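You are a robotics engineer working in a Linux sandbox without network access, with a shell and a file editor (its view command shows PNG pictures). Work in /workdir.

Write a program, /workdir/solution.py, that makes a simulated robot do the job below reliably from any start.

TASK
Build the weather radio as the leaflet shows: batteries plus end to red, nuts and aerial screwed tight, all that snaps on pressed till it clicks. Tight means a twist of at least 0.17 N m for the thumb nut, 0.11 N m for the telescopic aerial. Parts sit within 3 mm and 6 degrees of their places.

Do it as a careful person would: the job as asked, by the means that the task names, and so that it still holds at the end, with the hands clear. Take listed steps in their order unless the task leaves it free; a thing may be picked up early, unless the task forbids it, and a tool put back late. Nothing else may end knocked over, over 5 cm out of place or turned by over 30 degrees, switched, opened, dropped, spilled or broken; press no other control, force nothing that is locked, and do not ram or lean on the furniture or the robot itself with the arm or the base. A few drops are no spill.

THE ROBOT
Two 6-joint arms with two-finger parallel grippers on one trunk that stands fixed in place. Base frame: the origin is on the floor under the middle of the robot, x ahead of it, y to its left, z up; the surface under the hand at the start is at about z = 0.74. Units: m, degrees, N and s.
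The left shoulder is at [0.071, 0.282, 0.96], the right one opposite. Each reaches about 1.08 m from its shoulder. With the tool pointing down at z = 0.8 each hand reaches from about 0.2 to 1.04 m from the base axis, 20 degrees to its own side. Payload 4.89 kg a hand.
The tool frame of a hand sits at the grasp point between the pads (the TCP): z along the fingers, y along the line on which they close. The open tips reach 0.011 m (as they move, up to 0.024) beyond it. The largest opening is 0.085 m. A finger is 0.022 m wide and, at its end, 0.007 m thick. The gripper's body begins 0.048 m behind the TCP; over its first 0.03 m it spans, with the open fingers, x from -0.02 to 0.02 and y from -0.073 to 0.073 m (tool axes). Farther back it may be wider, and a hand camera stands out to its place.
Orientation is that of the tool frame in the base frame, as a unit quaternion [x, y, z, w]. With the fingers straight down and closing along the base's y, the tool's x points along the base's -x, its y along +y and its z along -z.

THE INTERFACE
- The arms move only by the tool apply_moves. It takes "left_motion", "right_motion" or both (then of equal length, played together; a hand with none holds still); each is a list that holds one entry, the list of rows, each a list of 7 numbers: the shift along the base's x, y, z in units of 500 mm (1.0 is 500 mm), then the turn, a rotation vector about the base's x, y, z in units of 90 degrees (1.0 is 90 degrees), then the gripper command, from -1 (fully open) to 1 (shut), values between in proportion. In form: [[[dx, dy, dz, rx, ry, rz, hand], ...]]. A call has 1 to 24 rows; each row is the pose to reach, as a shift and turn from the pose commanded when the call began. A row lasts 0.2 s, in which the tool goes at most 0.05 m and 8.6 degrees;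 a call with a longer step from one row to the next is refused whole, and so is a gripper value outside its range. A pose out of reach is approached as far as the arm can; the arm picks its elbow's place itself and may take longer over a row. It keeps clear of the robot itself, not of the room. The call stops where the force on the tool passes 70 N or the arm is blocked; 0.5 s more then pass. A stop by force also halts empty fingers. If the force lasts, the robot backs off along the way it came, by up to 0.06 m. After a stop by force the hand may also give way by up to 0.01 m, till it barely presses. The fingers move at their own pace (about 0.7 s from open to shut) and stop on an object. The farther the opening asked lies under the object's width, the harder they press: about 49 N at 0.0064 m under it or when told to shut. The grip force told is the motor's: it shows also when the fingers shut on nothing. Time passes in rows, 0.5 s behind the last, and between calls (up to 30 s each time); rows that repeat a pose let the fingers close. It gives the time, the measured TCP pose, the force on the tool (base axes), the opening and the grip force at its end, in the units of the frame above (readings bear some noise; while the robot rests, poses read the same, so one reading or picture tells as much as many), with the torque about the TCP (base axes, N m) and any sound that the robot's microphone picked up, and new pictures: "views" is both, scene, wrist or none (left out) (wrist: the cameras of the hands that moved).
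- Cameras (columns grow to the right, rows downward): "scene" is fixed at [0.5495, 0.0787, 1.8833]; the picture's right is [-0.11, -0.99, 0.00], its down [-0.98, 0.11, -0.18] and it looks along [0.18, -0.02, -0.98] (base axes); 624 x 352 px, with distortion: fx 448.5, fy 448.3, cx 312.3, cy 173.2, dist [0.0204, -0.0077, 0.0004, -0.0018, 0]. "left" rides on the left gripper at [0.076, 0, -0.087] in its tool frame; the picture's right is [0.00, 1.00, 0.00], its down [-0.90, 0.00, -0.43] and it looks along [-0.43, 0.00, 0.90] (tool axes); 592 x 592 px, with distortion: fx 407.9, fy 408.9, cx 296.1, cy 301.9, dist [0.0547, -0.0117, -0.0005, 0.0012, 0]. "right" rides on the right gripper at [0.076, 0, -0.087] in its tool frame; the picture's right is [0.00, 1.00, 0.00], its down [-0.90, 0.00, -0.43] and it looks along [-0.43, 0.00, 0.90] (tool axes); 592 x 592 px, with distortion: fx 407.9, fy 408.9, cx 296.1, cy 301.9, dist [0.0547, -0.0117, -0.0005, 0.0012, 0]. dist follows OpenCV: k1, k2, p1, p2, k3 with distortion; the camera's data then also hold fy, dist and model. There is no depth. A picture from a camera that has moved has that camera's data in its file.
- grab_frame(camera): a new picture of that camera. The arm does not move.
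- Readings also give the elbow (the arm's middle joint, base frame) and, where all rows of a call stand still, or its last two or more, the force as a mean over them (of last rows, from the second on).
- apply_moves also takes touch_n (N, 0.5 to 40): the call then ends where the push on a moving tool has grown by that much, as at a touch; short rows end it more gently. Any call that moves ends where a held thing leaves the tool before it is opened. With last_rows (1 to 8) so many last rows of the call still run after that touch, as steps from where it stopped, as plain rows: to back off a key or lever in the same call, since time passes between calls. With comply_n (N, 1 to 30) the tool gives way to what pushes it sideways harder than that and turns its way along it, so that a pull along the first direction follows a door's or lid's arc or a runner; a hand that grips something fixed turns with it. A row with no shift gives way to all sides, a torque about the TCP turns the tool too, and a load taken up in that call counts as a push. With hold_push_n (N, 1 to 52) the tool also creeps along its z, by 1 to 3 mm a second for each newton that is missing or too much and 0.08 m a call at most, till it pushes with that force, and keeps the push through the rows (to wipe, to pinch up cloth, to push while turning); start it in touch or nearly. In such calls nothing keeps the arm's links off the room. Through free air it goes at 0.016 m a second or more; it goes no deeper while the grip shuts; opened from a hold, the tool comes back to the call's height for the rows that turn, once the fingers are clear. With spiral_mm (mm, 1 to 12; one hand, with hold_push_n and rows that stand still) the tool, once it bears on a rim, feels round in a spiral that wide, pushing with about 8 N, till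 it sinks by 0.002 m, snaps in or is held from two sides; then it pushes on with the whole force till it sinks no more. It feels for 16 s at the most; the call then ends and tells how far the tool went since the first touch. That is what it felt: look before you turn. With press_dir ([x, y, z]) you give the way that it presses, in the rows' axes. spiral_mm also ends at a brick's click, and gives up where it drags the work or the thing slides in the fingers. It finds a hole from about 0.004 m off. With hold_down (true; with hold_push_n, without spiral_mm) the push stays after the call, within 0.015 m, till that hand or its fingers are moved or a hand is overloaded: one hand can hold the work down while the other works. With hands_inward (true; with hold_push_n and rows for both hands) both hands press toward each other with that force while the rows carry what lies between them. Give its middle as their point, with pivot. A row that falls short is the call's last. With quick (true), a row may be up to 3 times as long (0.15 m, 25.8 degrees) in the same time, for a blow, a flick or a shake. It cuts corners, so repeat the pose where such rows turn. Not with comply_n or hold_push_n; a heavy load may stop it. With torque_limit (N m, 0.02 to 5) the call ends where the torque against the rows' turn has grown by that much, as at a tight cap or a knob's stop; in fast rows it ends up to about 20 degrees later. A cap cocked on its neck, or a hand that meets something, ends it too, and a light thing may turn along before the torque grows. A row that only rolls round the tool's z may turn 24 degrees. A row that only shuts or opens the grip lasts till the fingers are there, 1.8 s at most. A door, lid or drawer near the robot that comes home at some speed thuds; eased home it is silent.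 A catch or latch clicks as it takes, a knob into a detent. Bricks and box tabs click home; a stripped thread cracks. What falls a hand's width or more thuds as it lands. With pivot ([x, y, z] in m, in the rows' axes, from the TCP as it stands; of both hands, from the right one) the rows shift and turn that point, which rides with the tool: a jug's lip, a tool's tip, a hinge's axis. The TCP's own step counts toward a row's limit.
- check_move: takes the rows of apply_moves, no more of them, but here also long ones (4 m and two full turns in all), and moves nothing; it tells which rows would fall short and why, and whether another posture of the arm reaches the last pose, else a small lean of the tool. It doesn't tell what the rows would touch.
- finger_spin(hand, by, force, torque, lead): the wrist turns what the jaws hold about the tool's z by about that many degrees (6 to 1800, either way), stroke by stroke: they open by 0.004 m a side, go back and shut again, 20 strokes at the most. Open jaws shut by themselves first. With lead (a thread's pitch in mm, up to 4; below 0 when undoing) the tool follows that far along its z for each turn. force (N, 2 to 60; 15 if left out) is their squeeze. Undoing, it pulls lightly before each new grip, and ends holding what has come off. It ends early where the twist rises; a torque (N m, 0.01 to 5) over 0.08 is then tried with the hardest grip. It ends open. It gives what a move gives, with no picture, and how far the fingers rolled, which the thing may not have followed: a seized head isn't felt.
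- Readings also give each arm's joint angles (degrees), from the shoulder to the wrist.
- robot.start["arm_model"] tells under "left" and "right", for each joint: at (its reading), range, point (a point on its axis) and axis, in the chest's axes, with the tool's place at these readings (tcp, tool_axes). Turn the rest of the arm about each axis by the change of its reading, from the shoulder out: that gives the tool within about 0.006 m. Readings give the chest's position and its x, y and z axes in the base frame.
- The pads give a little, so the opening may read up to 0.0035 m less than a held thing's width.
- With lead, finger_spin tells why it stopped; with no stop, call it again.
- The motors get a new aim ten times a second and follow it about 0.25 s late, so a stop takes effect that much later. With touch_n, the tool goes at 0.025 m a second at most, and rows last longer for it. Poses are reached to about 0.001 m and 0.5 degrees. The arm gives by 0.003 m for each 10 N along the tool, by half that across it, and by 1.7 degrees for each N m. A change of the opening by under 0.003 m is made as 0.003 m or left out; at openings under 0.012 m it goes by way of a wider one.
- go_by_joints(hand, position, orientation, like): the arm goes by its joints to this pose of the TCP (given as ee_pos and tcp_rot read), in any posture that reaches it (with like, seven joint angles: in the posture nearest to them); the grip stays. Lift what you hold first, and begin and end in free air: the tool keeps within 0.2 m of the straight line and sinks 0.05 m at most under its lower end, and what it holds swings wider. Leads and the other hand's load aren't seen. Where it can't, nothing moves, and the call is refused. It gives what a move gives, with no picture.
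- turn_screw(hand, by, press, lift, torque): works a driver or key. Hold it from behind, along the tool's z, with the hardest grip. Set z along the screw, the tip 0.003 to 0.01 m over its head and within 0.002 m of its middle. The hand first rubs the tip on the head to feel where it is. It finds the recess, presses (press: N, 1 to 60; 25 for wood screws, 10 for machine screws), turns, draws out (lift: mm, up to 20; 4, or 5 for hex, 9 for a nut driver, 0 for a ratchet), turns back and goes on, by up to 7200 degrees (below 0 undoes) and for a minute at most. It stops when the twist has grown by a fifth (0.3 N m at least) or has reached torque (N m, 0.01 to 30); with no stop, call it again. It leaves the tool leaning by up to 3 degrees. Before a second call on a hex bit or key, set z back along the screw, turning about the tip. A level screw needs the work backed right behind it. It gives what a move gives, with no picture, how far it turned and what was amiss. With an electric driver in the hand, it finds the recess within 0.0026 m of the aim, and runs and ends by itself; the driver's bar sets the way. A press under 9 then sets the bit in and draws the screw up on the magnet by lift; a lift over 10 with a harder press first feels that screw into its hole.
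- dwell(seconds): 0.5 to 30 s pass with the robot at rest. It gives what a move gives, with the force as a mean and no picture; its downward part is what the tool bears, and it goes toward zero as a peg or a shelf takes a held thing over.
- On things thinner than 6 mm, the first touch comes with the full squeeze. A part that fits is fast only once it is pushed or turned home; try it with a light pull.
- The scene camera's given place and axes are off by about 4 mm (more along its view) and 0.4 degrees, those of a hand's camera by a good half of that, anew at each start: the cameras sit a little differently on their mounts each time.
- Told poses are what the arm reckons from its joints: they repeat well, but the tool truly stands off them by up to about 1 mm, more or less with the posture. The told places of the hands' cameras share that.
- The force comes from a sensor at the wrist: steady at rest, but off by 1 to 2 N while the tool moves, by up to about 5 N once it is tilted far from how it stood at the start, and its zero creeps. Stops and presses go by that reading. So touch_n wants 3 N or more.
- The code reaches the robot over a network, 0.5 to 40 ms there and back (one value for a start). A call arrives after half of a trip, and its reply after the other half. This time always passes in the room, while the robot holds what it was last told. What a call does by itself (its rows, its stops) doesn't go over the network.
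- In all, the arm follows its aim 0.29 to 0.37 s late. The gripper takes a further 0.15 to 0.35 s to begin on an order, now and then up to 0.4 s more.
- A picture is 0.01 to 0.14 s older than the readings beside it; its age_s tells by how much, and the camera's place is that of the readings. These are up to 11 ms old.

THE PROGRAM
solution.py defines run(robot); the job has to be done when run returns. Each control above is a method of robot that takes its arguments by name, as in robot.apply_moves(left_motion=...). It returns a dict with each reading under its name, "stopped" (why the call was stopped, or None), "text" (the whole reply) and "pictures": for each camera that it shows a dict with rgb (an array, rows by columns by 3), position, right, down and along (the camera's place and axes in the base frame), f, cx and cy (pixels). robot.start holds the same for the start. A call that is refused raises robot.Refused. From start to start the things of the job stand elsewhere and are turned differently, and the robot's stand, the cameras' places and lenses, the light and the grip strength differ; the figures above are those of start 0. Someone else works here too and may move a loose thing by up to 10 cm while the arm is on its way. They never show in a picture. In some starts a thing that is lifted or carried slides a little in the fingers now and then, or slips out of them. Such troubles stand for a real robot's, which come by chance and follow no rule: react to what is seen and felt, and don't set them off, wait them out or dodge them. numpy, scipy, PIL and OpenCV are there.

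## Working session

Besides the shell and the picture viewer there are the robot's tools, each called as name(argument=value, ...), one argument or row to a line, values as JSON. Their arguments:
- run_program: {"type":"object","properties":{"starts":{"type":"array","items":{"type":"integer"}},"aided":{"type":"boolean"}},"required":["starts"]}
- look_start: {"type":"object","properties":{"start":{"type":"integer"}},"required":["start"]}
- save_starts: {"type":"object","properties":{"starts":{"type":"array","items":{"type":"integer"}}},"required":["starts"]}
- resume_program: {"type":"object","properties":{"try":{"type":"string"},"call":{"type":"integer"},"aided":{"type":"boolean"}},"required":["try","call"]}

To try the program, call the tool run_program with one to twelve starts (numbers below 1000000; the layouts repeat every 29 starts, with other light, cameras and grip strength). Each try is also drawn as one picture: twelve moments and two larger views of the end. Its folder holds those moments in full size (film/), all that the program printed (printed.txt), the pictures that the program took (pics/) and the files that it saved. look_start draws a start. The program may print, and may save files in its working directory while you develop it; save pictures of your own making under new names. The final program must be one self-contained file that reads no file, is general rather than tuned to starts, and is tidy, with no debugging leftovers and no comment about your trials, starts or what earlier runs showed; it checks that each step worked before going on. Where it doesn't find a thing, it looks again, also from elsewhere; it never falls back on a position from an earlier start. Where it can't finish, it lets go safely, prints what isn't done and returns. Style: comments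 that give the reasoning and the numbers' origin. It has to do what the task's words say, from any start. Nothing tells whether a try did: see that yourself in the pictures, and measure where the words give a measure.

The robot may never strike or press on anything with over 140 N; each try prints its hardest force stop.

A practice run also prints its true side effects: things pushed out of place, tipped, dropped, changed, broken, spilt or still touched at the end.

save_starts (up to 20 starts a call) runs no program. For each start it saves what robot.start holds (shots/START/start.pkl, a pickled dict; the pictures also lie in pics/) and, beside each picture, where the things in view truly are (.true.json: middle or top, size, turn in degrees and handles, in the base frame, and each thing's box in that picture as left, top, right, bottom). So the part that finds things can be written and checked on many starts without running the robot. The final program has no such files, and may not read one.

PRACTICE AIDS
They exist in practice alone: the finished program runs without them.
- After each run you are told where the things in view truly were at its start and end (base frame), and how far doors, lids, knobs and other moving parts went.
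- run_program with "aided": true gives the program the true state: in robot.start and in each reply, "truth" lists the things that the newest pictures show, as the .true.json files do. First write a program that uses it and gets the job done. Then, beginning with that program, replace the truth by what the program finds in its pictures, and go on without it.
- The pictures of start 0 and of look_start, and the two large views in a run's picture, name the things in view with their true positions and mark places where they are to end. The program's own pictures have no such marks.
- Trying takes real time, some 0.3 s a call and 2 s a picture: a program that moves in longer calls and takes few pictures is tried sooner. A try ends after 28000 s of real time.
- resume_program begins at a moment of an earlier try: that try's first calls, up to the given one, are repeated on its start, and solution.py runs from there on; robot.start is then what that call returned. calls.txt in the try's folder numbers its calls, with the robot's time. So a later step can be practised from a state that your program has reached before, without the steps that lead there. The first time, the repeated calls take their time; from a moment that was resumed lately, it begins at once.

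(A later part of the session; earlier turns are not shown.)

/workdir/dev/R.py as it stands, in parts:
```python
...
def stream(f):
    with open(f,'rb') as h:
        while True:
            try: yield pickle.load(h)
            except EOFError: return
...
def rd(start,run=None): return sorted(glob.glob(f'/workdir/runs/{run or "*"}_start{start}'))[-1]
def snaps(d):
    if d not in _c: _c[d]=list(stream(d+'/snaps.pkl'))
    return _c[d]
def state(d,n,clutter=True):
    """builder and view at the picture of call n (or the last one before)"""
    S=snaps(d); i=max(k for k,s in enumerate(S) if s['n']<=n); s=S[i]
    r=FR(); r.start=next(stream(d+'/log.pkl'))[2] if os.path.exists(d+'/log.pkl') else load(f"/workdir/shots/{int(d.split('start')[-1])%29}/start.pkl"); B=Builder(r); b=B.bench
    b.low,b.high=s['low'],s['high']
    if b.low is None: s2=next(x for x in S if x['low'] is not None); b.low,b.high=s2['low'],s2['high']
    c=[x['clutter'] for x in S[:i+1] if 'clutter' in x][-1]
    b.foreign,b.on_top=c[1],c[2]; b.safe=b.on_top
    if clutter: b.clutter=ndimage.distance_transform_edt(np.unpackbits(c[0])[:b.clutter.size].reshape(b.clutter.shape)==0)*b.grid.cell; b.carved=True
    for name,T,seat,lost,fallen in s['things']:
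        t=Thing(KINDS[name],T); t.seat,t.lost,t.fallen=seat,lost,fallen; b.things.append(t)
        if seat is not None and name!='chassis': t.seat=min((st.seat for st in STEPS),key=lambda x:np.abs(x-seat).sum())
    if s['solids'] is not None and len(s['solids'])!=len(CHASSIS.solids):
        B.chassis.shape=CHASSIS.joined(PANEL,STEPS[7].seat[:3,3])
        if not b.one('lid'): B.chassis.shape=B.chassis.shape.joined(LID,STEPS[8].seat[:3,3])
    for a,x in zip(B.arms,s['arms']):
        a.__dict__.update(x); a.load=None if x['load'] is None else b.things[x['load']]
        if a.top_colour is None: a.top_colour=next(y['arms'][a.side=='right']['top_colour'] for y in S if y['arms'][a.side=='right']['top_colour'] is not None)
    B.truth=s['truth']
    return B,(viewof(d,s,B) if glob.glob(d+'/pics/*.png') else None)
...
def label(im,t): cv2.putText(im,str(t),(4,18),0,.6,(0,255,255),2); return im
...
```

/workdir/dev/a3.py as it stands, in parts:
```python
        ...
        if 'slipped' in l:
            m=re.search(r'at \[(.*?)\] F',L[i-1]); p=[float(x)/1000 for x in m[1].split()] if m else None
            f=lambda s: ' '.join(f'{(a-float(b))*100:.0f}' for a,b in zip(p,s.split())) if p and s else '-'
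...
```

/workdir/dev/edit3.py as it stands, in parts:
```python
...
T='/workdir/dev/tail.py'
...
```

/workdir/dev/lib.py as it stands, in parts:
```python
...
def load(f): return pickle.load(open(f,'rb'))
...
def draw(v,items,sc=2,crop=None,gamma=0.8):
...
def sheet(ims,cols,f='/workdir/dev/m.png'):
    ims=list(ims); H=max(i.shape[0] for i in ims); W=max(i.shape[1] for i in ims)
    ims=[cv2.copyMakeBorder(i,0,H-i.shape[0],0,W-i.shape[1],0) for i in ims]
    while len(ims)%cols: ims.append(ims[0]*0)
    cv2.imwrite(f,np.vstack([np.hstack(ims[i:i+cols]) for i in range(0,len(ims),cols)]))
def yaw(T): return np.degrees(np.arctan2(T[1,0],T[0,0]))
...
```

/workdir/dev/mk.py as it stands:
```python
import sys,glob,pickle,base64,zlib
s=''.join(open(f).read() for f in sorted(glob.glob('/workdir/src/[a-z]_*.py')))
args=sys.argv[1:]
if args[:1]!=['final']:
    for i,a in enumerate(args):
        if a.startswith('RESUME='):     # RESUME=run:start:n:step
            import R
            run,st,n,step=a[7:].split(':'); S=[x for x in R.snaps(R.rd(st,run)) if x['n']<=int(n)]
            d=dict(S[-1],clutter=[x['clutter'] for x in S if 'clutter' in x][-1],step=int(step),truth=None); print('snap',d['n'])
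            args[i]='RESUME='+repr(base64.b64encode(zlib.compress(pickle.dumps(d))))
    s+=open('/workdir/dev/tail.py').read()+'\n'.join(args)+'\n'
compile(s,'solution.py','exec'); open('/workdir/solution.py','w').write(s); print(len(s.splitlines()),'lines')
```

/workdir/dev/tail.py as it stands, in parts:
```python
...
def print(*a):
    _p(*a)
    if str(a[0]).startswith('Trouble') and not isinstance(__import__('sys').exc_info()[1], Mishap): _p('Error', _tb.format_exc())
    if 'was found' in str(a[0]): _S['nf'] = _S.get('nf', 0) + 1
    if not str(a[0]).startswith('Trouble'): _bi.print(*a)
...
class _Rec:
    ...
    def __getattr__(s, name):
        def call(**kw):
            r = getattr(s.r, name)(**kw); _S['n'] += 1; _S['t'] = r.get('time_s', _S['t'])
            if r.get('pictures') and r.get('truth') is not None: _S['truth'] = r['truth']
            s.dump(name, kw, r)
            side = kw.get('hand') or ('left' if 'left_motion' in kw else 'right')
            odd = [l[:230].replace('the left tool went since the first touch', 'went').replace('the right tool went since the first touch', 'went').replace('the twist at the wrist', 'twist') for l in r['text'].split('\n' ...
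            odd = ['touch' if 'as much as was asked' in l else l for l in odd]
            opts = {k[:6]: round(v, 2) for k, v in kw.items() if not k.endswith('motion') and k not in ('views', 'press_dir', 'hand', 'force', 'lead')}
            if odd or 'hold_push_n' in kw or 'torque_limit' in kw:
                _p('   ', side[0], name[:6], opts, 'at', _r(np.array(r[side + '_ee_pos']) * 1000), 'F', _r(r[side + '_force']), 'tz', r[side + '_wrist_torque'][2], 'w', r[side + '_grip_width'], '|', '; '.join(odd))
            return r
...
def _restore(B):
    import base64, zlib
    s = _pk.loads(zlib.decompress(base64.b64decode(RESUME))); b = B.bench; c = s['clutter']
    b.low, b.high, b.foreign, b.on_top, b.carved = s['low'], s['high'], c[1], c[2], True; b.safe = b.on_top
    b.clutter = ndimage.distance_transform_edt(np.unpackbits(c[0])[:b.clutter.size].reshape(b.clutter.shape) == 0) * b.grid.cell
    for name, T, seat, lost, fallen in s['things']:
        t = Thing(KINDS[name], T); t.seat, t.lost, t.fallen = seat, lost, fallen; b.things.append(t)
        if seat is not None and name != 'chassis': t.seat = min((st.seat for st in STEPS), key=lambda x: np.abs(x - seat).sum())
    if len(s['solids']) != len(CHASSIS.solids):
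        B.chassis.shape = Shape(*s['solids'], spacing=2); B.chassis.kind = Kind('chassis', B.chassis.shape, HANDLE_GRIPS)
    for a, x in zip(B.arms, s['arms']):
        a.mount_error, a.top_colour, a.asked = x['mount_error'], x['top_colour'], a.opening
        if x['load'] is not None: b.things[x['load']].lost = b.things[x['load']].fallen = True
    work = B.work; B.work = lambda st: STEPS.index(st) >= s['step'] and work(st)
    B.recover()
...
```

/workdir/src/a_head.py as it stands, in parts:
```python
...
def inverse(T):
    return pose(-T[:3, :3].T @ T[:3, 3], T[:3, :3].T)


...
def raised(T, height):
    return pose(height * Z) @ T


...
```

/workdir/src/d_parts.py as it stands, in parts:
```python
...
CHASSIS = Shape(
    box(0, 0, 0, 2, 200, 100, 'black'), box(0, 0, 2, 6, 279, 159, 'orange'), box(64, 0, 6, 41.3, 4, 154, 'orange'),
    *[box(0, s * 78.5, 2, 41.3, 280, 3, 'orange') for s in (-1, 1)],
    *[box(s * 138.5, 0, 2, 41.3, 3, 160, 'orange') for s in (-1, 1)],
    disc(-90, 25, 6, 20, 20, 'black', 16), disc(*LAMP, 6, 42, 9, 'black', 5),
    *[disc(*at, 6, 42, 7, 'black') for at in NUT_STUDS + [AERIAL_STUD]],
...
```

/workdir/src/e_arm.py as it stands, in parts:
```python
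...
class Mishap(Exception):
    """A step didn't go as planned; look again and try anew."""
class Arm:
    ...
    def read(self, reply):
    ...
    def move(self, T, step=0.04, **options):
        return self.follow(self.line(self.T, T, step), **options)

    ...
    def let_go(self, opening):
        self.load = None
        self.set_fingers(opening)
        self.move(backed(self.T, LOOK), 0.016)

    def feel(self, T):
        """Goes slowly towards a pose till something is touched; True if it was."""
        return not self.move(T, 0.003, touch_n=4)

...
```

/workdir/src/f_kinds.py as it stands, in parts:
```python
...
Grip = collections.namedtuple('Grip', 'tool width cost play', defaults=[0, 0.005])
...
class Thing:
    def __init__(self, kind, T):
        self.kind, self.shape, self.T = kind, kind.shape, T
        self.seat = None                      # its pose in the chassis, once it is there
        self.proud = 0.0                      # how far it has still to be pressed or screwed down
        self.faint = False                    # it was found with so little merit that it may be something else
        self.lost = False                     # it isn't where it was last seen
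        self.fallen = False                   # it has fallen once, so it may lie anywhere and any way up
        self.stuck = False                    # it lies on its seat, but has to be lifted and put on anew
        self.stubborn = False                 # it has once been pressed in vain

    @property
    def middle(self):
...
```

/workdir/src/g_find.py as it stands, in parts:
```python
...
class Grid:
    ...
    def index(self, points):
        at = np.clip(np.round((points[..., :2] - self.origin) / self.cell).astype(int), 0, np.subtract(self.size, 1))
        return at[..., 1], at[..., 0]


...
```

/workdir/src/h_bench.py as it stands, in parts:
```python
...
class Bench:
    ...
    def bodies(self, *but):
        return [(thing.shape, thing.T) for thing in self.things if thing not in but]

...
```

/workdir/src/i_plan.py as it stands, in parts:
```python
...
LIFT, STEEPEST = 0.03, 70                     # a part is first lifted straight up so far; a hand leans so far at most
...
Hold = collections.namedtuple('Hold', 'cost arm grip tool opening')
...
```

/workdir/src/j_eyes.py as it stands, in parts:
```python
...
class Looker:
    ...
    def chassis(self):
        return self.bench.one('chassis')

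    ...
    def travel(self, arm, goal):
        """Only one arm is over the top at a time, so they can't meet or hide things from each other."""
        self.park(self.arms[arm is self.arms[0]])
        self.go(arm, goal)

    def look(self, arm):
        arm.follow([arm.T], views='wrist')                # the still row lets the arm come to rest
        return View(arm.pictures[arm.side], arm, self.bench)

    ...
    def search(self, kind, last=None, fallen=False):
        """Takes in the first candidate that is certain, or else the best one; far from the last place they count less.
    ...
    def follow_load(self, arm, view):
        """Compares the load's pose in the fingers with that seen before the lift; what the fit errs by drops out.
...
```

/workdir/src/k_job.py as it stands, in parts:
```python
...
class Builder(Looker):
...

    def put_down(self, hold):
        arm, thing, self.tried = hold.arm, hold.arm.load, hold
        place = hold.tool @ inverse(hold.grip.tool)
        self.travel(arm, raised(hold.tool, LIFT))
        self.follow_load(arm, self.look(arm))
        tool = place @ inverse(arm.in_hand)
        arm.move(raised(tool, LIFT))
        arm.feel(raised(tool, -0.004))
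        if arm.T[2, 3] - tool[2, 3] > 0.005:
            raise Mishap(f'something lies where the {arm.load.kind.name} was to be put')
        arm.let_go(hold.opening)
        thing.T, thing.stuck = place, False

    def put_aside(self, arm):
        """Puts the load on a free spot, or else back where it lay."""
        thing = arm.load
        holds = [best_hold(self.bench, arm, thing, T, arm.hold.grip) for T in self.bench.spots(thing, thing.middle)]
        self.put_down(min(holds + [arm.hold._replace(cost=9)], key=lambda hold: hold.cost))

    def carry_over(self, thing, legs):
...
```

```bash
cd /workdir/runs; grep -n "Trouble\|DRAG\|ALIGN\|FREE\|Error" 043_start5010/dev.txt | cut -c1-200; echo; grep -n "Trouble\|DRAG\|ALIGN\|FREE\|Error\|STEP" 043_start5011/dev.txt | cut -c1-200 | head -40; sed -n '/STEP 6/,$p' 043_start5011/dev.txt | head -50 | cut -c1-220
```

```text
376:[567]  ALIGN off [-0.0 0.0 0.2]  chassis -87.9

22:[33] STEP 0 dynamo cpu 26 t 73
30:[44] Trouble: the thumb nut slipped out of the fingers.
39:[56] STEP 0 dynamo cpu 29 t 139
59:[86] STEP 1 loudspeaker cpu 31 t 190
74:[106] STEP 2 tuner board cpu 32 t 223
98:[145] STEP 3 ferrite rod cpu 37 t 303
113:[166] STEP 4 battery cpu 38 t 334
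130:[190] STEP 5 battery cpu 39 t 375
147:[212] STEP 6 battery cpu 41 t 413
180:[251] Trouble: something lies where the battery was to be put.
186:[257] Trouble: something lies where the battery was to be put.
192:[261] Trouble: something lies where the battery was to be put.
197:[267] Trouble: something lies where the battery was to be put.
203:[273] Trouble: something lies where the battery was to be put.
208:[277] Trouble: something lies where the battery was to be put.
214:[283] Trouble: something lies where the battery was to be put.
219:[287] Trouble: something lies where the battery was to be put.
225:[291] Trouble: something lies where the battery was to be put.
230:[297] Trouble: something lies where the battery was to be put.
236:[301] Trouble: something lies where the battery was to be put.
242:[307] Trouble: something lies where the battery was to be put.
253:[311] Trouble: something lies where the battery was to be put.
263:[317] Trouble: something lies where the battery was to be put.
269:[323] Trouble: something lies where the battery was to be put.
279:[327] Trouble: something lies where the battery was to be put.
290:[333] Trouble: something lies where the battery was to be put.
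296:[339] Trouble: something lies where the battery was to be put.
301:[345] Trouble: something lies where the battery was to be put.
307:[349] Trouble: something lies where the battery was to be put.
313:[353] Trouble: something lies where the battery was to be put.
318:[359] Trouble: something lies where the battery was to be put.
323:[365] Trouble: something lies where the battery was to be put.
328:[371] Trouble: something lies where the battery was to be put.
[212] STEP 6 battery cpu 41 t 413
[212]  take battery r lean 15 w 25 open 47 cost 0.2 at [0.781 -0.514 0.773]
[214]   refit battery 1 share 0.77 [0.6 0.5 0.0][-0.0 -0.0 -0.5]  TRUE-me [1.0 -1.0 0.0] yaw 135.0 tilt 0 z [0.74, 0.766]
[216]   refit battery 2 share 0.71 [0.0 -0.2 0.0][-0.0 -0.0 -0.0]  TRUE-me [1.0 -1.0 0.0] yaw 135.0 tilt 0 z [0.74, 0.766]
[218]   gripped 25.7 F [-0.5 0.7 0.3]
[219]   sight share 0.52 [-0.5 -0.0 -0.1][0.0 -0.0 -0.0]  TRUE-me [2.0 -1.0 0.0] yaw 135.0 tilt 0 z [0.74, 0.766]
[220]  insert battery r lean 15 w 25 open 33 cost 0.7 at [0.838 -0.147 0.787]
[224]   sight share 0.64 [1.3 0.0 -3.1][0.0 -0.8 -0.1]  TRUE-me [1.0 1.0 1.0] yaw -91.0 tilt 0 z [0.799, 0.825]
[224]   refit chassis 1 share 0.54 [-0.9 2.1 0.0][-0.0 -0.0 0.1] 
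[226]     r apply_ {'touch_': 4} at [837.2 -144.3 806.0] F [-0.1 -0.6 -1.5] tz 0.01 w 0.0257 | touch
[228]     r apply_ {'touch_': 4} at [836.8 -146.0 802.1] F [0.2 0.1 -1.7] tz 0.01 w 0.0257 | touch
[230]     r apply_ {'touch_': 4} at [836.9 -143.6 796.7] F [0.2 -0.6 -1.0] tz 0.01 w 0.0257 | touch
[231]     r apply_ {'hold_p': 6} at [836.8 -143.5 795.8] F [-1.4 -1.6 5.1] tz 0.04 w 0.0251 | 
[232]     r apply_ {'hold_p': 22} at [836.9 -143.5 794.7] F [-6.5 -3.4 22.4] tz 0.05 w 0.0251 | 
[233]     r apply_ {'hold_p': 22} at [836.9 -143.5 794.6] F [-6.5 -3.4 22.2] tz 0.05 w 0.0251 | 
[235]   eased z 794.7 F [0.4 -0.2 0.9]
[235]   lowered False [-1.1 0.0 7.4][-0.0 0.1 -0.1] F [0.0 -1.1 -0.4] []
[238]   sight share 0.34 [0.5 -0.6 -0.9][0.1 3.6 -0.3]  TRUE-me [1.0 -0.0 2.0] yaw -91.0 tilt 30 z [0.79, 0.839]
[238]   sight share 0.27 [-2.3 -0.2 2.2][0.0 -1.5 -0.1]  TRUE-me [1.0 -0.0 2.0] yaw -91.0 tilt 30 z [0.79, 0.839]
[238]   sight share 0.22 [0.8 0.2 -2.8][-0.0 -4.7 0.1]  TRUE-me [1.0 -0.0 2.0] yaw -91.0 tilt 30 z [0.79, 0.839]
[238]   sight share 0.33 [0.3 0.1 0.2][-0.0 -5.0 0.1]  TRUE-me [1.0 -0.0 2.0] yaw -91.0 tilt 30 z [0.79, 0.839]
[238]   sight share 0.14 [-0.1 -0.7 0.5][0.0 -0.3 -0.2]  TRUE-me [1.0 -0.0 2.0] yaw -91.0 tilt 30 z [0.79, 0.839]
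[238]   sight share 0.22 [-0.4 0.0 -2.6][0.0 0.1 -0.1]  TRUE-me [1.0 -0.0 2.0] yaw -91.0 tilt 30 z [0.79, 0.839]
[238]   refit chassis 1 share 0.58 [0.3 -0.1 0.0][-0.0 -0.0 -0.1] 
[240]     r apply_ {'touch_': 4} at [836.0 -145.2 797.6] F [2.0 0.0 -1.7] tz 0.02 w 0.0251 | touch
[241]     r apply_ {'hold_p': 6} at [836.2 -143.7 794.5] F [-0.2 2.2 4.2] tz -0.01 w 0.0251 | 
[242]     r apply_ {'hold_p': 6} at [836.2 -143.7 794.5] F [-0.1 2.0 4.9] tz 0.02 w 0.0251 | 
[243]     r apply_ {'hold_p': 22} at [836.2 -143.7 794.5] F [-6.0 -0.8 21.3] tz 0.0 w 0.0251 | 
[245]   eased z 794.6 F [0.4 2.6 -0.4]
[245]   lowered False [-1.1 0.5 7.3][0.0 -0.3 0.2] F [0.6 2.5 -1.4] []
[246]  put_down r lean 15 w 25 open 47 cost 0.1 at [0.746 -0.24 0.773]
[249]   sight share 0.42 [0.1 0.4 0.3][-0.0 3.6 0.1]  TRUE-me [1.0 -0.0 3.0] yaw -180.0 tilt 29 z [0.76, 0.809]
[251]     r apply_ {'touch_': 4} at [746.4 -240.0 780.3] F [0.4 0.5 -0.6] tz 0.04 w 0.0251 | touch
[251] Trouble: something lies where the battery was to be put.
[251] RECOVER
[251]  put_down r lean 15 w 25 open 47 cost 0.1 at [0.746 -0.506 0.773]
[255]   sight share 0.40 [0.3 0.7 -0.2][-0.0 3.8 0.3]  TRUE-me [0.0 -1.0 3.0] yaw -180.0 tilt 29 z [0.76, 0.809]
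[255]   SLID [0.3 0.7 -0.3][-0.0 3.8 0.3]  TRUE-me [1.0 -1.0 3.0] yaw -180.0 tilt 29 z [0.76, 0.809]
[257]     r apply_ {'touch_': 4} at [744.9 -506.7 781.3] F [0.0 0.1 -0.1] tz 0.01 w 0.0251 | touch
[257] Trouble: something lies where the battery was to be put.
[257] RECOVER
[257]  put_down r lean 15 w 25 open 47 cost 0.1 at [0.746 -0.513 0.773]
[259]   sight share 0.40 [0.4 0.9 0.0][-0.1 4.2 0.4]  TRUE-me [0.0 -1.0 2.0] yaw 180.0 tilt 29 z [0.76, 0.809]
[259]   SLID [0.4 0.9 -0.0][-0.1 4.2 0.4]  TRUE-me [1.0 -1.0 2.0] yaw 180.0 tilt 29 z [0.76, 0.809]
[261]     r apply_ {'touch_': 4} at [745.1 -514.1 781.4] F [0.2 0.0 0.3] tz 0.02 w 0.0251 | touch
[261] Trouble: something lies where the battery was to be put.
[261] RECOVER
[261]  put_down r lean 15 w 25 open 47 cost 0.1 at [0.76 -0.246 0.773]
[265]   sight share 0.38 [0.1 0.5 -0.4][-0.0 3.7 0.1]  TRUE-me [2.0 -1.0 3.0] yaw -150.0 tilt 29 z [0.761, 0.809]
[267]     r apply_ {'touch_': 4} at [760.2 -245.0 780.2] F [0.3 0.2 0.3] tz 0.03 w 0.0251 | touch
```

```bash
cd /workdir/dev; sed -n '/STEP 4/,/STEP 6/p' ../runs/043_start5011/dev.txt | grep "insert\|chassis\|sight\|touch_\|lowered\|inspect" | cut -c1-150; python - <<'E'
from R import *
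d=rd(5011,'043'); ims=[]
for s in snaps(d):
    if 170<s['n']<240:
        h=[x for x in s['truth'] if x['name']=='radio chassis']; c=[t for t in s['things'] if t[0]=='chassis'][0][1]
        if h: print(s['n'],h[0]['centre'],h[0]['yaw'],np.round(c[:3,3],4),round(yaw(c),1))
for n,m in ((224,224),(224,238),(238,249)):
    B,v=state(d,n,False); B2,_=state(d,m,False); a=B.arms[1]
    ims.append(label(draw(v,[(CHASSIS,B2.chassis.T,B.bench.bodies(B.chassis)),(a.load.shape,a.load.T)],2)[150:950,300:900],f'{n} {m}'))
sheet(ims,3)
E
```

```text
[175]   sight share 0.57 [-0.9 0.0 -0.1][0.0 -0.0 -0.0]  TRUE-me [1.0 -1.0 0.0] yaw -142.0 tilt 1 z [0.74, 0.766]
[176]  insert battery r lean 0 w 25 open 33 cost 0.5 at [0.751 -0.148 0.785]
[180]   sight share 0.58 [1.2 0.0 -1.2][-0.0 -1.4 0.1]  TRUE-me [1.0 0.0 -0.0] yaw -91.0 tilt 1 z [0.799, 0.825]
[180]   refit chassis 1 share 0.68 [-0.3 1.4 -0.0][0.0 0.0 -0.2] 
[182]     r apply_ {'touch_': 4} at [751.0 -147.0 792.2] F [0.4 -0.4 -2.3] tz -0.02 w 0.0257 | touch
[187]   lowered True [0.6 0.4 -1.0][0.4 -0.2 0.0] F [2.2 -2.3 0.2] ['snap']
[190]   refit chassis 1 share 0.60 [-0.7 -0.1 -0.0][0.0 0.0 0.2] 
[190]   inspect battery share 0.74 [-0.3 0.4 0.7][-0.0 3.5 -0.2]  TRUE-me [2.0 -1.0 0.0] yaw -91.0 tilt 1 z [0.754, 0.78]
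[197]   sight share 0.57 [-0.4 0.1 -0.1][-0.0 -0.0 -0.0]  TRUE-me [1.0 -1.0 0.0] yaw 72.0 tilt 0 z [0.74, 0.766]
[198]  insert battery r lean 0 w 25 open 33 cost 0.6 at [0.793 -0.147 0.785]
[202]   sight share 0.49 [0.0 -0.2 -1.2][0.0 -1.5 -0.1]  TRUE-me [0.0 1.0 1.0] yaw -91.0 tilt 0 z [0.799, 0.825]
[202]   refit chassis 1 share 0.48 [0.9 -2.1 0.1][-0.0 -0.0 -0.0] 
[204]     r apply_ {'touch_': 4} at [794.4 -148.8 792.2] F [-0.7 0.8 -1.5] tz -0.02 w 0.0257 | touch
[209]   lowered True [-0.6 0.0 -0.5][0.3 -0.2 0.1] F [2.6 2.6 -0.1] ['snap']
[212]   refit chassis 1 share 0.55 [0.1 0.0 0.0][-0.0 -0.0 0.1] 
[212]   inspect battery share 0.79 [-0.8 0.2 1.5][0.0 -1.7 0.1]  TRUE-me [1.0 1.0 0.0] yaw -91.0 tilt 1 z [0.754, 0.78]
172 [0.797, -0.046, 0.769] -91.0 [ 0.7961 -0.0457  0.74  ] -91.0
175 [0.797, -0.046, 0.769] -91.0 [ 0.7961 -0.0457  0.74  ] -91.0
180 [0.797, -0.046, 0.769] -91.0 [ 0.7961 -0.0457  0.74  ] -91.0
190 [0.797, -0.046, 0.769] -91.0 [ 0.7958 -0.0443  0.74  ] -91.2
192 [0.797, -0.046, 0.769] -91.0 [ 0.7951 -0.0444  0.74  ] -90.9
194 [0.797, -0.046, 0.769] -91.0 [ 0.7951 -0.0444  0.74  ] -90.9
197 [0.797, -0.046, 0.769] -91.0 [ 0.7951 -0.0444  0.74  ] -90.9
202 [0.797, -0.046, 0.769] -91.0 [ 0.7951 -0.0444  0.74  ] -90.9
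212 [0.797, -0.046, 0.769] -91.0 [ 0.796  -0.0465  0.74  ] -91.0
214 [0.797, -0.046, 0.769] -91.0 [ 0.796  -0.0464  0.74  ] -90.9
216 [0.797, -0.046, 0.769] -91.0 [ 0.796  -0.0464  0.74  ] -90.9
219 [0.797, -0.046, 0.769] -91.0 [ 0.796  -0.0464  0.74  ] -90.9
224 [0.797, -0.046, 0.769] -91.0 [ 0.796  -0.0464  0.74  ] -90.9
238 [0.797, -0.046, 0.769] -91.0 [ 0.7952 -0.0443  0.74  ] -90.8
```

View /workdir/dev/m.png

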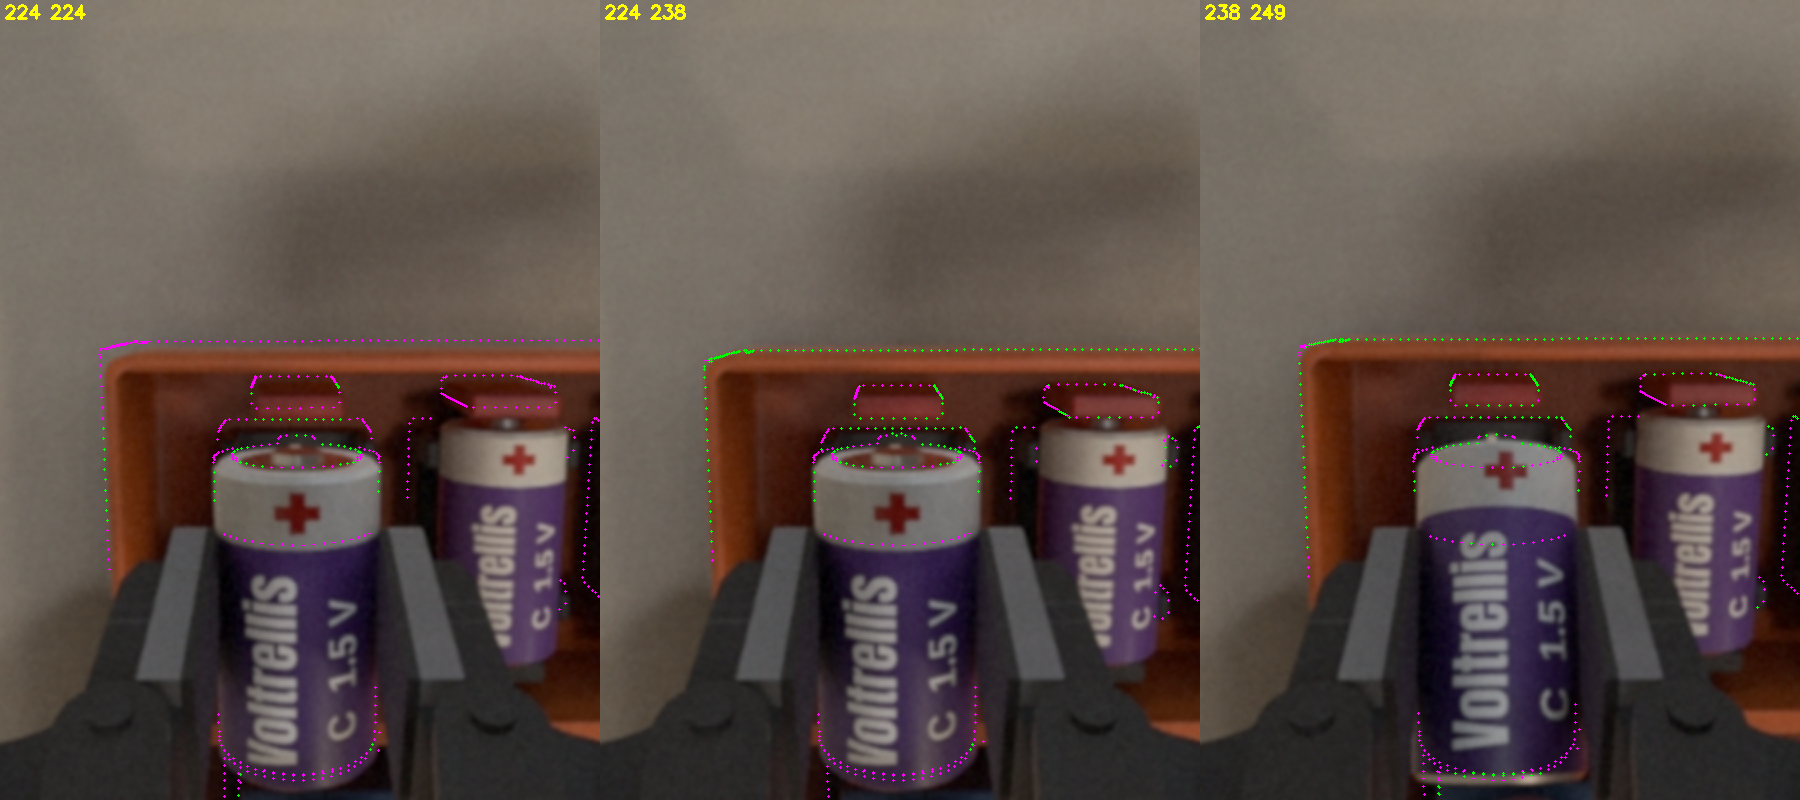

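```bash
cd /workdir/dev; cat > u11.py <<'E'
from R import *
import re,collections
cnt=collections.Counter()
for d in sorted(glob.glob('/workdir/runs/03[6-9]_*')+glob.glob('/workdir/runs/04[013]_*')):
    if not os.path.exists(d+'/dev.txt'): continue
    L=open(d+'/dev.txt').read().split('\n'); cur=None; log=None
    for l in L:
        if ' insert ' in l: cur=[] if 'battery' in l else None; m=re.search(r'lean (\d+).*at \[(.*)\]',l); z0=float(m[2].split()[2])*1000; lean=m[1]; side=l.split()[3] if cur==[] else ''
        elif cur is not None and "'touch_': 4" in l: cur.append((int(l[1:l.index(']')]),round(float(re.search(r'at \[(.*?)\]',l)[1].split()[2])-z0,1)))
        elif cur is not None and 'lowered' in l:
            cnt[len(cur)]+=1
            if len(cur)>1 or 'False' in l:
                tq=''
                if os.path.exists(d+'/log.pkl'):
                    log=log or list(stream(d+'/log.pkl')); sd='left' if side=='l' else 'right'
                    tq=[(np.round(np.subtract(log[n][2][sd+'_wrist_torque'],log[cur[0][0]-1][2][sd+'_wrist_torque']),2).tolist()) for n,_ in cur[:3]]
                print(d[-13:],lean,[h for _,h in cur],l[l.index('lowered'):][:45],l[-9:],tq)
            cur=[] if 'False' in l else None
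        elif 'put_down' in l: cur=None
print(cnt)
E
python u11.py; grep -c "something lies" ../runs/0[34]*/dev.txt ../runs/042*/printed.txt | grep -v ":0"
```

```text
/039_start224 0 [19.3, 8.3] lowered True [1.0 0.5 0.0][-0.1 -0.1 0.2] F [  ['snap'] [[-0.03, 0.02, 0.03], [-0.02, -0.09, 0.01]]
/039_start228 16 [17.7, 17.9, 18.5, 18.0] lowered False [4.9 0.5 7.6][0.1 -0.3 3.2] F [ 0 0.5] [] [[-0.03, 0.15, 0.02], [-0.12, 0.12, -0.01], [-0.03, 0.03, 0.0]]
/039_start228 16 [9.8] lowered False [1.0 -0.2 7.1][-0.2 -0.1 0.0] F  -1.0] [] [[0.08, -0.13, -0.01]]
/039_start228 16 [17.3, 17.6, 17.8, 17.9] lowered True [-0.8 -0.0 -0.7][0.7 0.3 0.3] F   ['snap'] [[0.02, 0.09, -0.01], [0.07, 0.09, 0.01], [0.02, -0.02, -0.01]]
/039_start228 1 [17.7, 18.5, 18.7, 18.5] lowered True [-0.5 0.4 -1.0][-0.7 1.0 -1.3] F  ['snap'] [[0.03, 0.07, 0.02], [0.11, -0.02, 0.0], [0.13, 0.08, 0.02]]
/039_start228 1 [17.1, 18.4, 18.6, 18.5] lowered True [-0.4 0.1 -1.6][0.4 1.0 0.0] F [  ['snap'] [[0.11, -0.07, 0.01], [0.07, -0.08, -0.01], [0.02, -0.04, 0.0]]
/039_start230 0 [21.4, 8.4] lowered True [2.1 -0.6 0.5][-0.5 -0.4 0.0] F   ['snap'] [[-0.08, 0.06, 0.0], [0.18, -0.02, 0.01]]
/039_start231 1 [20.5, 8.3] lowered True [1.2 0.7 1.4][0.2 -0.0 0.1] F [3  ['snap'] [[-0.13, -0.05, -0.01], [-0.11, -0.13, -0.02]]
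/039_start232 0 [19.4, 20.5, 20.7, 20.9] lowered False [1.0 -0.1 8.0][0.2 -0.0 1.0] F  8 0.9] [] [[0.13, 0.12, -0.01], [0.05, 0.08, 0.01], [-0.05, 0.03, 0.01]]
/039_start232 0 [10.0] lowered False [0.6 -0.1 8.1][-0.0 -0.2 -0.2]  0 0.4] [] [[-0.07, 0.0, -0.01]]
/039_start233 0 [22.8, 9.1] lowered True [1.3 -0.1 1.3][-0.2 -0.2 -0.1] F  ['snap'] [[-0.12, -0.01, -0.01], [-0.17, -0.04, 0.01]]
/039_start233 0 [20.0, 20.0, 8.2] lowered True [1.4 -0.1 0.8][-0.0 -0.2 0.1] F   ['snap'] [[0.02, -0.02, 0.0], [-0.07, 0.04, 0.0], [-0.02, 0.0, 0.0]]
/039_start234 1 [20.4, 21.8, 22.6, 22.2] lowered False [3.3 1.6 8.1][0.1 0.3 4.1] F [0 2 1.2] [] [[-0.07, -0.08, -0.01], [-0.01, -0.01, 0.02], [-0.1, -0.1, 0.01]]
/039_start234 1 [8.0] lowered False [1.4 0.2 7.2][-0.1 -0.4 -0.4] F 0 1.0] [] [[-0.06, 0.04, 0.07]]
/039_start235 0 [20.4, 21.5, 21.2, 21.3] lowered False [2.1 -0.4 8.4][0.2 -0.1 2.3] F   -0.2] [] [[-0.05, 0.04, -0.01], [0.03, 0.05, 0.01], [-0.05, 0.0, 0.01]]
/039_start235 15 [22.2, 9.2] lowered True [1.2 0.2 0.0][0.1 0.6 0.0] F [-0  ['snap'] [[-0.05, 0.01, -0.01], [-0.02, 0.01, 0.01]]
/040_start238 15 [21.1, 8.6] lowered True [1.8 0.1 -0.3][0.2 0.2 -0.1] F [  ['snap'] [[-0.01, 0.04, 0.04], [-0.04, -0.02, -0.01]]
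/040_start239 0 [20.1, 20.7, 8.5] lowered True [-1.0 0.2 0.2][0.2 -0.1 -0.0] F   ['snap'] [[0.03, 0.04, -0.01], [0.07, 0.06, 0.01], [0.07, -0.04, 0.01]]
/040_start245 16 [18.3, 19.4, 6.7] lowered True [-0.6 0.2 -0.7][0.1 0.0 0.1] F [  ['snap'] [[-0.05, 0.11, -0.01], [0.0, 0.08, -0.02], [-0.04, 0.07, 0.0]]
/040_start245 1 [18.6, 19.6, 7.1] lowered True [-1.1 0.3 -1.5][-0.2 -0.2 -0.1]   ['snap'] [[0.05, 0.05, 0.0], [0.03, 0.04, 0.01], [0.02, -0.02, 0.02]]
/040_start246 2 [21.4, 8.7] lowered True [1.1 0.4 1.6][0.4 -0.2 -0.0] F [  ['snap'] [[0.01, -0.02, -0.02], [0.13, 0.0, -0.01]]
/040_start246 15 [18.5, 19.5, 6.6] lowered True [-1.3 -0.1 -0.2][-0.4 -0.2 -0.1]  ['snap'] [[0.07, 0.02, -0.01], [0.06, -0.06, 0.02], [0.08, -0.03, 0.01]]
/040_start247 0 [19.9, 20.3, 7.9] lowered True [-1.0 0.1 0.1][0.3 -0.1 0.1] F [  ['snap'] [[-0.06, -0.06, 0.0], [0.0, 0.0, 0.01], [-0.1, -0.06, 0.01]]
/041_start250 0 [19.2, 20.5, 7.9] lowered True [-1.2 0.6 0.3][-0.1 0.0 -0.0] F   ['snap'] [[0.06, 0.05, -0.02], [0.03, 0.03, 0.0], [0.11, 0.11, 0.0]]
/041_start251 0 [19.7, 21.0, 8.2] lowered True [-1.0 -0.1 -0.1][0.2 0.1 -0.0] F  ['snap'] [[-0.03, 0.07, -0.02], [-0.13, 0.09, 0.02], [-0.1, 0.02, -0.02]]
/041_start254 0 [19.7, 20.0, 6.9] lowered True [-0.8 0.5 -1.5][0.1 -0.2 -0.1] F  ['snap'] [[-0.1, 0.05, -0.01], [0.03, -0.03, 0.01], [-0.06, -0.05, 0.01]]
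/041_start257 15 [19.4, 20.3, 7.5] lowered True [-1.0 -0.2 -0.4][-0.2 -0.2 -0.1]  ['snap'] [[-0.02, 0.09, 0.0], [-0.05, 0.02, 0.01], [-0.03, -0.04, -0.01]]
/041_start257 0 [19.5, 20.2, 6.9] lowered True [-1.0 0.5 0.0][-0.2 0.1 0.2] F [  ['snap'] [[-0.03, 0.0, 0.02], [-0.02, -0.08, 0.03], [-0.01, -0.01, 0.03]]
/041_start257 0 [19.8, 20.3, 6.9] lowered True [-0.4 0.0 -1.3][-0.1 0.0 0.3] F   ['snap'] [[0.04, 0.03, 0.04], [0.05, 0.03, 0.0], [0.05, -0.12, 0.02]]
/041_start261 0 [18.7, 19.5, 6.9] lowered True [-0.7 0.6 0.0][0.1 0.1 -0.0] F [  ['snap'] [[-0.02, 0.02, 0.01], [0.02, -0.04, 0.0], [-0.02, -0.05, 0.0]]
043_start5010 0 [19.8, 21.1, 7.8] lowered True [-1.8 -0.0 1.9][-0.2 -0.7 -0.4]   ['snap'] [[-0.03, 0.07, 0.02], [-0.08, 0.02, -0.02], [-0.04, -0.02, -0.02]]
043_start5011 15 [19.0, 15.1, 9.7] lowered False [-1.1 0.0 7.4][-0.0 0.1 -0.1] F  -0.4] [] [[-0.04, 0.04, -0.01], [-0.13, 0.08, -0.01], [-0.02, 0.06, -0.01]]
043_start5011 15 [10.6] lowered False [-1.1 0.5 7.3][0.0 -0.3 0.2] F   -1.4] [] [[0.05, -0.05, 0.03]]
Counter({1: 84, 3: 15, 2: 7, 4: 7, 0: 1})
../runs/039_start228/dev.txt:1
../runs/043_start5011/dev.txt:24
../runs/042_start5008/printed.txt:1
```

```bash
cd /workdir/dev; python - <<'E'
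p='/workdir/src/k_job.py'; s=open(p).read()
old=s[s.index('    def put_down(self, hold):'):s.index('    def put_aside(')]
new='''    def put_down(self, hold):
        """If the load touches down early, something may lie there. If it does so at the next spot too, it has swung
        in the fingers; then it is let go as it stands, and sought anew."""
        arm, thing, self.tried = hold.arm, hold.arm.load, hold
        place = hold.tool @ inverse(hold.grip.tool)
        self.travel(arm, raised(hold.tool, LIFT))
        self.follow_load(arm, self.look(arm))
        tool = place @ inverse(arm.in_hand)
        arm.move(raised(tool, LIFT))
        arm.feel(raised(tool, -0.004))
        if arm.T[2, 3] - tool[2, 3] > 0.005:
            if not thing.balked:
                thing.balked = True
                raise Mishap(f'the {thing.kind.name} touches down too early')
            thing.lost = thing.fallen = True
        arm.let_go(hold.opening)
        thing.T, thing.stuck, thing.balked = place, False, False

'''
s=s.replace(old,new); open(p,'w').write(s)
p='/workdir/src/f_kinds.py'; s=open(p).read()
s=s.replace('''        self.stubborn = False                 # it has once been pressed in vain
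''','''        self.stubborn = False                 # it has once been pressed in vain
        self.balked = False                   # it could not be put down at the last spot
''')
open(p,'w').write(s)
p='/workdir/dev/tail.py'; s=open(p).read()
s=s.replace('''        if x['load'] is not None: b.things[x['load']].lost = b.things[x['load']].fallen = True
''','''        if x['load'] is not None and 'KEEP_LOAD' in globals():
            h = x['hold']; a.load, a.in_hand, a.first_sight, a.asked = b.things[x['load']], x['in_hand'], x['first_sight'], 0
            a.hold = Hold(h[0], a, Grip(*h[2]), h[3], h[4])
        elif x['load'] is not None: b.things[x['load']].lost = b.things[x['load']].fallen = True
''')
open(p,'w').write(s)
E
python mk.py RESUME=043:5011:249:6 KEEP_LOAD=1 "DRAG=('thumb nut','bulb','cap')" "CRANK_OFF=[7,-7]"
```

```text
snap 249
2299 lines
```

resume_program(
  try="043_start5011",
  call=249,
  aided=true,
)

```text
start 5011: the program ran to its end; ended at 847 s after 125 calls; force stops 0; side effects: none; picture: runs/044_start5011/film.png
truly, at the start (base frame, m): radio chassis middle [0.815, -0.105, 0.769], turned -90.0 degrees; loudspeaker middle [0.947, -0.173, 0.756], turned 120.0 degrees; dynamo middle [0.905, -0.532, 0.766], turned 163.0 degrees; tuner board middle [0.957, -0.021, 0.76], turned 101.0 degrees; radio panel middle [0.789, 0.235, 0.754], turned -92.0 degrees; ferrite rod middle [0.632, -0.243, 0.748], turned 123.0 degrees; radio battery middle [0.781, -0.512, 0.753], turned 135.0 degrees; radio battery middle [0.779, -0.293, 0.753], turned 72.0 degrees; radio battery middle [0.665, -0.541, 0.753], turned -142.0 degrees; battery lid middle [1.051, -0.43, 0.752], turned -79.0 degrees; thumb nut middle [0.607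, -0.104, 0.748], turned -86.0 degrees; thumb nut middle [0.693, -0.145, 0.748], turned -106.0 degrees; telescopic aerial middle [0.688, -0.427, 0.815], turned -89.0 degrees; small knob middle [0.613, -0.15, 0.749], turned 88.0 degrees; small knob middle [0.913, 0.165, 0.749], turned 29.0 degrees; tuning knob middle [0.679, -0.036, 0.749], turned 70.0 degrees
truly, at the end (base frame, m): radio chassis middle [0.796, -0.046, 0.769], turned -91.0 degrees; loudspeaker middle [0.823, 0.043, 0.762], turned -170.0 degrees; dynamo middle [0.832, -0.067, 0.772], turned 179.0 degrees; tuner board middle [0.751, 0.003, 0.778], turned -91.0 degrees; radio panel middle [0.789, 0.235, 0.754], turned -92.0 degrees; ferrite rod middle [0.831, -0.014, 0.767], turned 179.0 degrees; radio battery middle [0.739, -0.509, 0.753], turned 179.0 degrees; radio battery middle [0.794, -0.148, 0.767], turned -91.0 degrees; radio battery middle [0.751, -0.147, 0.767], turned -91.0 degrees; battery lid middle [1.051, -0.43, 0.752], turned -79.0 degrees; thumb nut middle [0.658, -0.11, 0.748], turned -107.0 degrees; telescopic aerial middle [0.688, -0.427, 0.815], turned -89.0 degrees; small knob middle [0.613, -0.15, 0.749], turned 88.0 degrees; small knob middle [0.913, 0.165, 0.749], turned 29.0 degrees; winding crank middle [0.638, 0.262, 0.749], turned 11.0 degrees; alert lamp middle [0.846, -0.485, 0.747], turned -137.0 degrees
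le "solution.py", line 2163, in _search
    if _S.get('nf', 0) >= 2: raise _Quit('gave up searching')
                             ^^^^^^^^^^^^^^^^^^^^^^^^^^^^^^^^
<run_path>._Quit: gave up searching
```

```bash
cd /workdir/runs; head -50 044_start5011/dev.txt | cut -c1-190
```

```text
[0] RECOVER
[0]  put_down r lean 15 w 25 open 47 cost 0.1 at [0.746 -0.24 0.773]
[2]   sight share 0.38 [0.1 0.7 -0.2][-0.0 4.0 0.3]  TRUE-me [1.0 -0.0 2.0] yaw -180.0 tilt 29 z [0.76, 0.809]
[2]   SLID [0.1 0.7 -0.3][-0.0 4.0 0.3]  TRUE-me [1.0 -1.0 2.0] yaw -180.0 tilt 29 z [0.76, 0.809]
[4]     r apply_ {'touch_': 4} at [744.9 -240.4 781.5] F [0.3 0.7 -0.7] tz 0.04 w 0.0251 | touch
[4] Trouble: the battery touches down too early.
[4] RECOVER
[4]  put_down r lean 15 w 25 open 47 cost 0.1 at [0.746 -0.506 0.773]
[8]   sight share 0.42 [0.1 0.3 -0.3][0.0 4.0 0.1]  TRUE-me [1.0 -1.0 2.0] yaw 180.0 tilt 29 z [0.761, 0.81]
[10]     r apply_ {'touch_': 4} at [746.5 -506.1 780.3] F [-0.7 0.5 0.1] tz 0.01 w 0.0251 | touch
[12] SEARCH battery
[16]   refit aerial 2 share 0.57 [-0.0 -0.4 0.0][-0.0 0.0 -0.0]  TRUE-me [1.0 -0.0 0.0] yaw -89.0 tilt 0 z [0.748, 0.882]
[16]   refit bulb 2 share 0.64 [0.7 1.2 0.0][-0.0 0.0 -3.4] 
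[16]   find battery 0.55 [0.737 -0.508 0.753][-1.0 0.0 -0.0] TRUE-me [2.0 -1.0 0.0] yaw 179.0 tilt 1 z [0.74, 0.766]
[22]   examined battery 0.69 [0.737 -0.508 0.753] up [-1.0 0.0 -0.0]  TRUE-me [2.0 -1.0 0.0] yaw 179.0 tilt 1 z [0.74, 0.766]
[22] RECOVER
[24] STEP 6 battery cpu 5 t 519
[24]  take battery r lean 1 w 25 open 47 cost 0.0 at [0.743 -0.24 0.8]
[26]   refit battery 1 share 0.11 [0.0 0.0 0.0][0.0 0.0 0.0]  TRUE-me [8.0 93.0 -15.0] yaw -91.0 tilt 1 z [0.754, 0.78]
[26] Trouble: the battery is not where it was.
[26] RECOVER
[26] SEARCH battery
[30]   find battery 0.09 [0.614 -0.149 0.758][-0.13 0.06 -0.99] TRUE-me [137.0 2.0 9.0] yaw -91.0 tilt 1 z [0.754, 0.78]
[34]   find battery 0.11 [0.822 -0.3 0.757][-1.0 -0.0 0.0] TRUE-me [-28.0 152.0 10.0] yaw -91.0 tilt 1 z [0.754, 0.78]
[38]   find battery 0.09 [0.861 -0.479 0.764][-1.0 -0.0 0.0] TRUE-me [-122.0 -30.0 -11.0] yaw 179.0 tilt 1 z [0.74, 0.766]
[42]   find battery 0.10 [0.853 -0.291 0.758][-0.99 -0.0 0.11] TRUE-me [-59.0 143.0 9.0] yaw -91.0 tilt 1 z [0.754, 0.78]
[46]   find battery 0.10 [0.854 -0.407 0.755][-1.0 0.02 0.02] TRUE-me [-115.0 -102.0 -2.0] yaw 179.0 tilt 1 z [0.74, 0.766]
[51]   find battery 0.09 [0.697 0.197 0.753][-1.0 0.0 0.0] TRUE-me [54.0 -344.0 14.0] yaw -91.0 tilt 1 z [0.754, 0.78]
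[56]   find battery 0.08 [0.753 -0.679 0.753][-1.0 -0.0 0.0] TRUE-me [-14.0 170.0 0.0] yaw 179.0 tilt 1 z [0.74, 0.766]
[61]   find battery 0.12 [1.004 -0.072 0.765][-0.0 -0.0 1.0] TRUE-me [-210.0 -76.0 2.0] yaw -91.0 tilt 1 z [0.754, 0.78]
[66]   find battery 0.09 [0.789 -0.693 0.765][0.0 -0.0 1.0] TRUE-me [-50.0 184.0 -12.0] yaw 179.0 tilt 1 z [0.74, 0.766]
[71]   find battery 0.07 [0.704 0.192 0.765][-0.0 -0.0 1.0] TRUE-me [47.0 -339.0 2.0] yaw -91.0 tilt 1 z [0.754, 0.78]
[75]   find battery 0.11 [1.013 0.126 0.765][0.0 0.0 1.0] TRUE-me [-219.0 -274.0 2.0] yaw -91.0 tilt 1 z [0.754, 0.78]
[75] Trouble: no battery was found.
[75] RECOVER
[75] SEARCH battery
[80]   find battery 0.07 [0.823 -0.292 0.763][-0.97 -0.0 0.23] TRUE-me [-29.0 144.0 4.0] yaw -91.0 tilt 1 z [0.754, 0.78]
[84]   find battery 0.09 [0.835 -0.303 0.763][-0.85 0.02 0.53] TRUE-me [-41.0 155.0 4.0] yaw -91.0 tilt 1 z [0.754, 0.78]
[88]   find battery 0.16 [0.737 -0.491 0.771][0.03 0.21 -0.98] TRUE-me [2.0 -18.0 -18.0] yaw 179.0 tilt 1 z [0.74, 0.766]
[92]   find battery 0.12 [0.836 -0.305 0.761][-0.84 -0.01 0.55] TRUE-me [-42.0 157.0 6.0] yaw -91.0 tilt 1 z [0.754, 0.78]
[96]   find battery 0.11 [0.841 -0.367 0.771][-0.02 0.02 1.0] TRUE-me [-102.0 -142.0 -18.0] yaw 179.0 tilt 1 z [0.74, 0.766]
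[101]   find battery 0.11 [0.636 -0.099 0.769][0.02 -0.12 -0.99] TRUE-me [115.0 -48.0 -2.0] yaw -91.0 tilt 1 z [0.754, 0.78]
[106]   find battery 0.09 [0.765 -0.676 0.753][-1.0 0.0 -0.0] TRUE-me [-26.0 167.0 0.0] yaw 179.0 tilt 1 z [0.74, 0.766]
[111]   find battery 0.07 [1.004 -0.03 0.765][-0.0 -0.0 1.0] TRUE-me [-210.0 -118.0 2.0] yaw -91.0 tilt 1 z [0.754, 0.78]
[116]   find battery 0.12 [0.862 -0.676 0.765][0.0 -0.0 -1.0] TRUE-me [-123.0 167.0 -12.0] yaw 179.0 tilt 1 z [0.74, 0.766]
[121]   find battery 0.07 [0.702 0.206 0.765][0.2 -0.03 0.98] TRUE-me [49.0 -353.0 2.0] yaw -91.0 tilt 1 z [0.754, 0.78]
[125]   find battery 0.07 [0.773 0.128 0.753][-1.0 -0.0 0.0] TRUE-me [-22.0 -275.0 14.0] yaw -91.0 tilt 1 z [0.754, 0.78]
[125] Trouble: no battery was found.
[125] RECOVER
[125] SEARCH battery
```

```bash
cd /workdir/dev; python - <<'E'
p='/workdir/dev/tail.py'; s=open(p).read()
s=s.replace('''    import base64, zlib
''','''    import base64, zlib
    if B.bench.things: return
''')
open(p,'w').write(s)
E
python mk.py RESUME=043:5011:249:6 KEEP_LOAD=1 "DRAG=('battery','thumb nut','bulb','cap')" "CRANK_OFF=[7,-7]"
```

```text
snap 249
2300 lines
```

resume_program(
  try="043_start5011",
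  call=249,
  aided=true,
)

```text
start 5011: the program ran to its end; ended at 1983 s after 595 calls; force stops 0; side effects: none; picture: runs/045_start5011/film.png
truly, at the start (base frame, m): radio chassis middle [0.815, -0.105, 0.769], turned -90.0 degrees; loudspeaker middle [0.947, -0.173, 0.756], turned 120.0 degrees; dynamo middle [0.905, -0.532, 0.766], turned 163.0 degrees; tuner board middle [0.957, -0.021, 0.76], turned 101.0 degrees; radio panel middle [0.789, 0.235, 0.754], turned -92.0 degrees; ferrite rod middle [0.632, -0.243, 0.748], turned 123.0 degrees; radio battery middle [0.781, -0.512, 0.753], turned 135.0 degrees; radio battery middle [0.779, -0.293, 0.753], turned 72.0 degrees; radio battery middle [0.665, -0.541, 0.753], turned -142.0 degrees; battery lid middle [1.051, -0.43, 0.752], turned -79.0 degrees; thumb nut middle [0.607, -0.104, 0.748], turned -86.0 degrees; thumb nut middle [0.693, -0.145, 0.748], turned -106.0 degrees; telescopic aerial middle [0.688, -0.427, 0.815], turned -89.0 degrees; small knob middle [0.613, -0.15, 0.749], turned 88.0 degrees; small knob middle [0.913, 0.165, 0.749], turned 29.0 degrees; tuning knob middle [0.679, -0.036, 0.749], turned 70.0 degrees
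truly, at the end (base frame, m): radio chassis middle [0.797, -0.045, 0.769], turned -91.0 degrees; radio panel middle [0.798, -0.007, 0.796], turned -91.0 degrees; battery lid middle [0.795, -0.147, 0.789], turned -91.0 degrees; thumb nut middle [0.783, -0.09, 0.794], turned -117.0 degrees; thumb nut middle [0.788, 0.077, 0.794], turned -95.0 degrees; telescopic aerial middle [0.861, 0.075, 0.853], turned 156.0 degrees; small knob middle [0.752, 0.008, 0.796], turned 27.0 degrees; small knob middle [0.754, 0.051, 0.796], turned 72.0 degrees; tuning knob middle [0.75, -0.042, 0.796], turned 115.0 degrees; winding crank middle [0.832, -0.077, 0.802], turned -93.0 degrees; lamp dome middle [0.739, -0.089, 0.799], turned -155.0 degrees; parts rest middle [0.687, -0.369, 0.75], turned -89.0 degrees
The radio is built.
```

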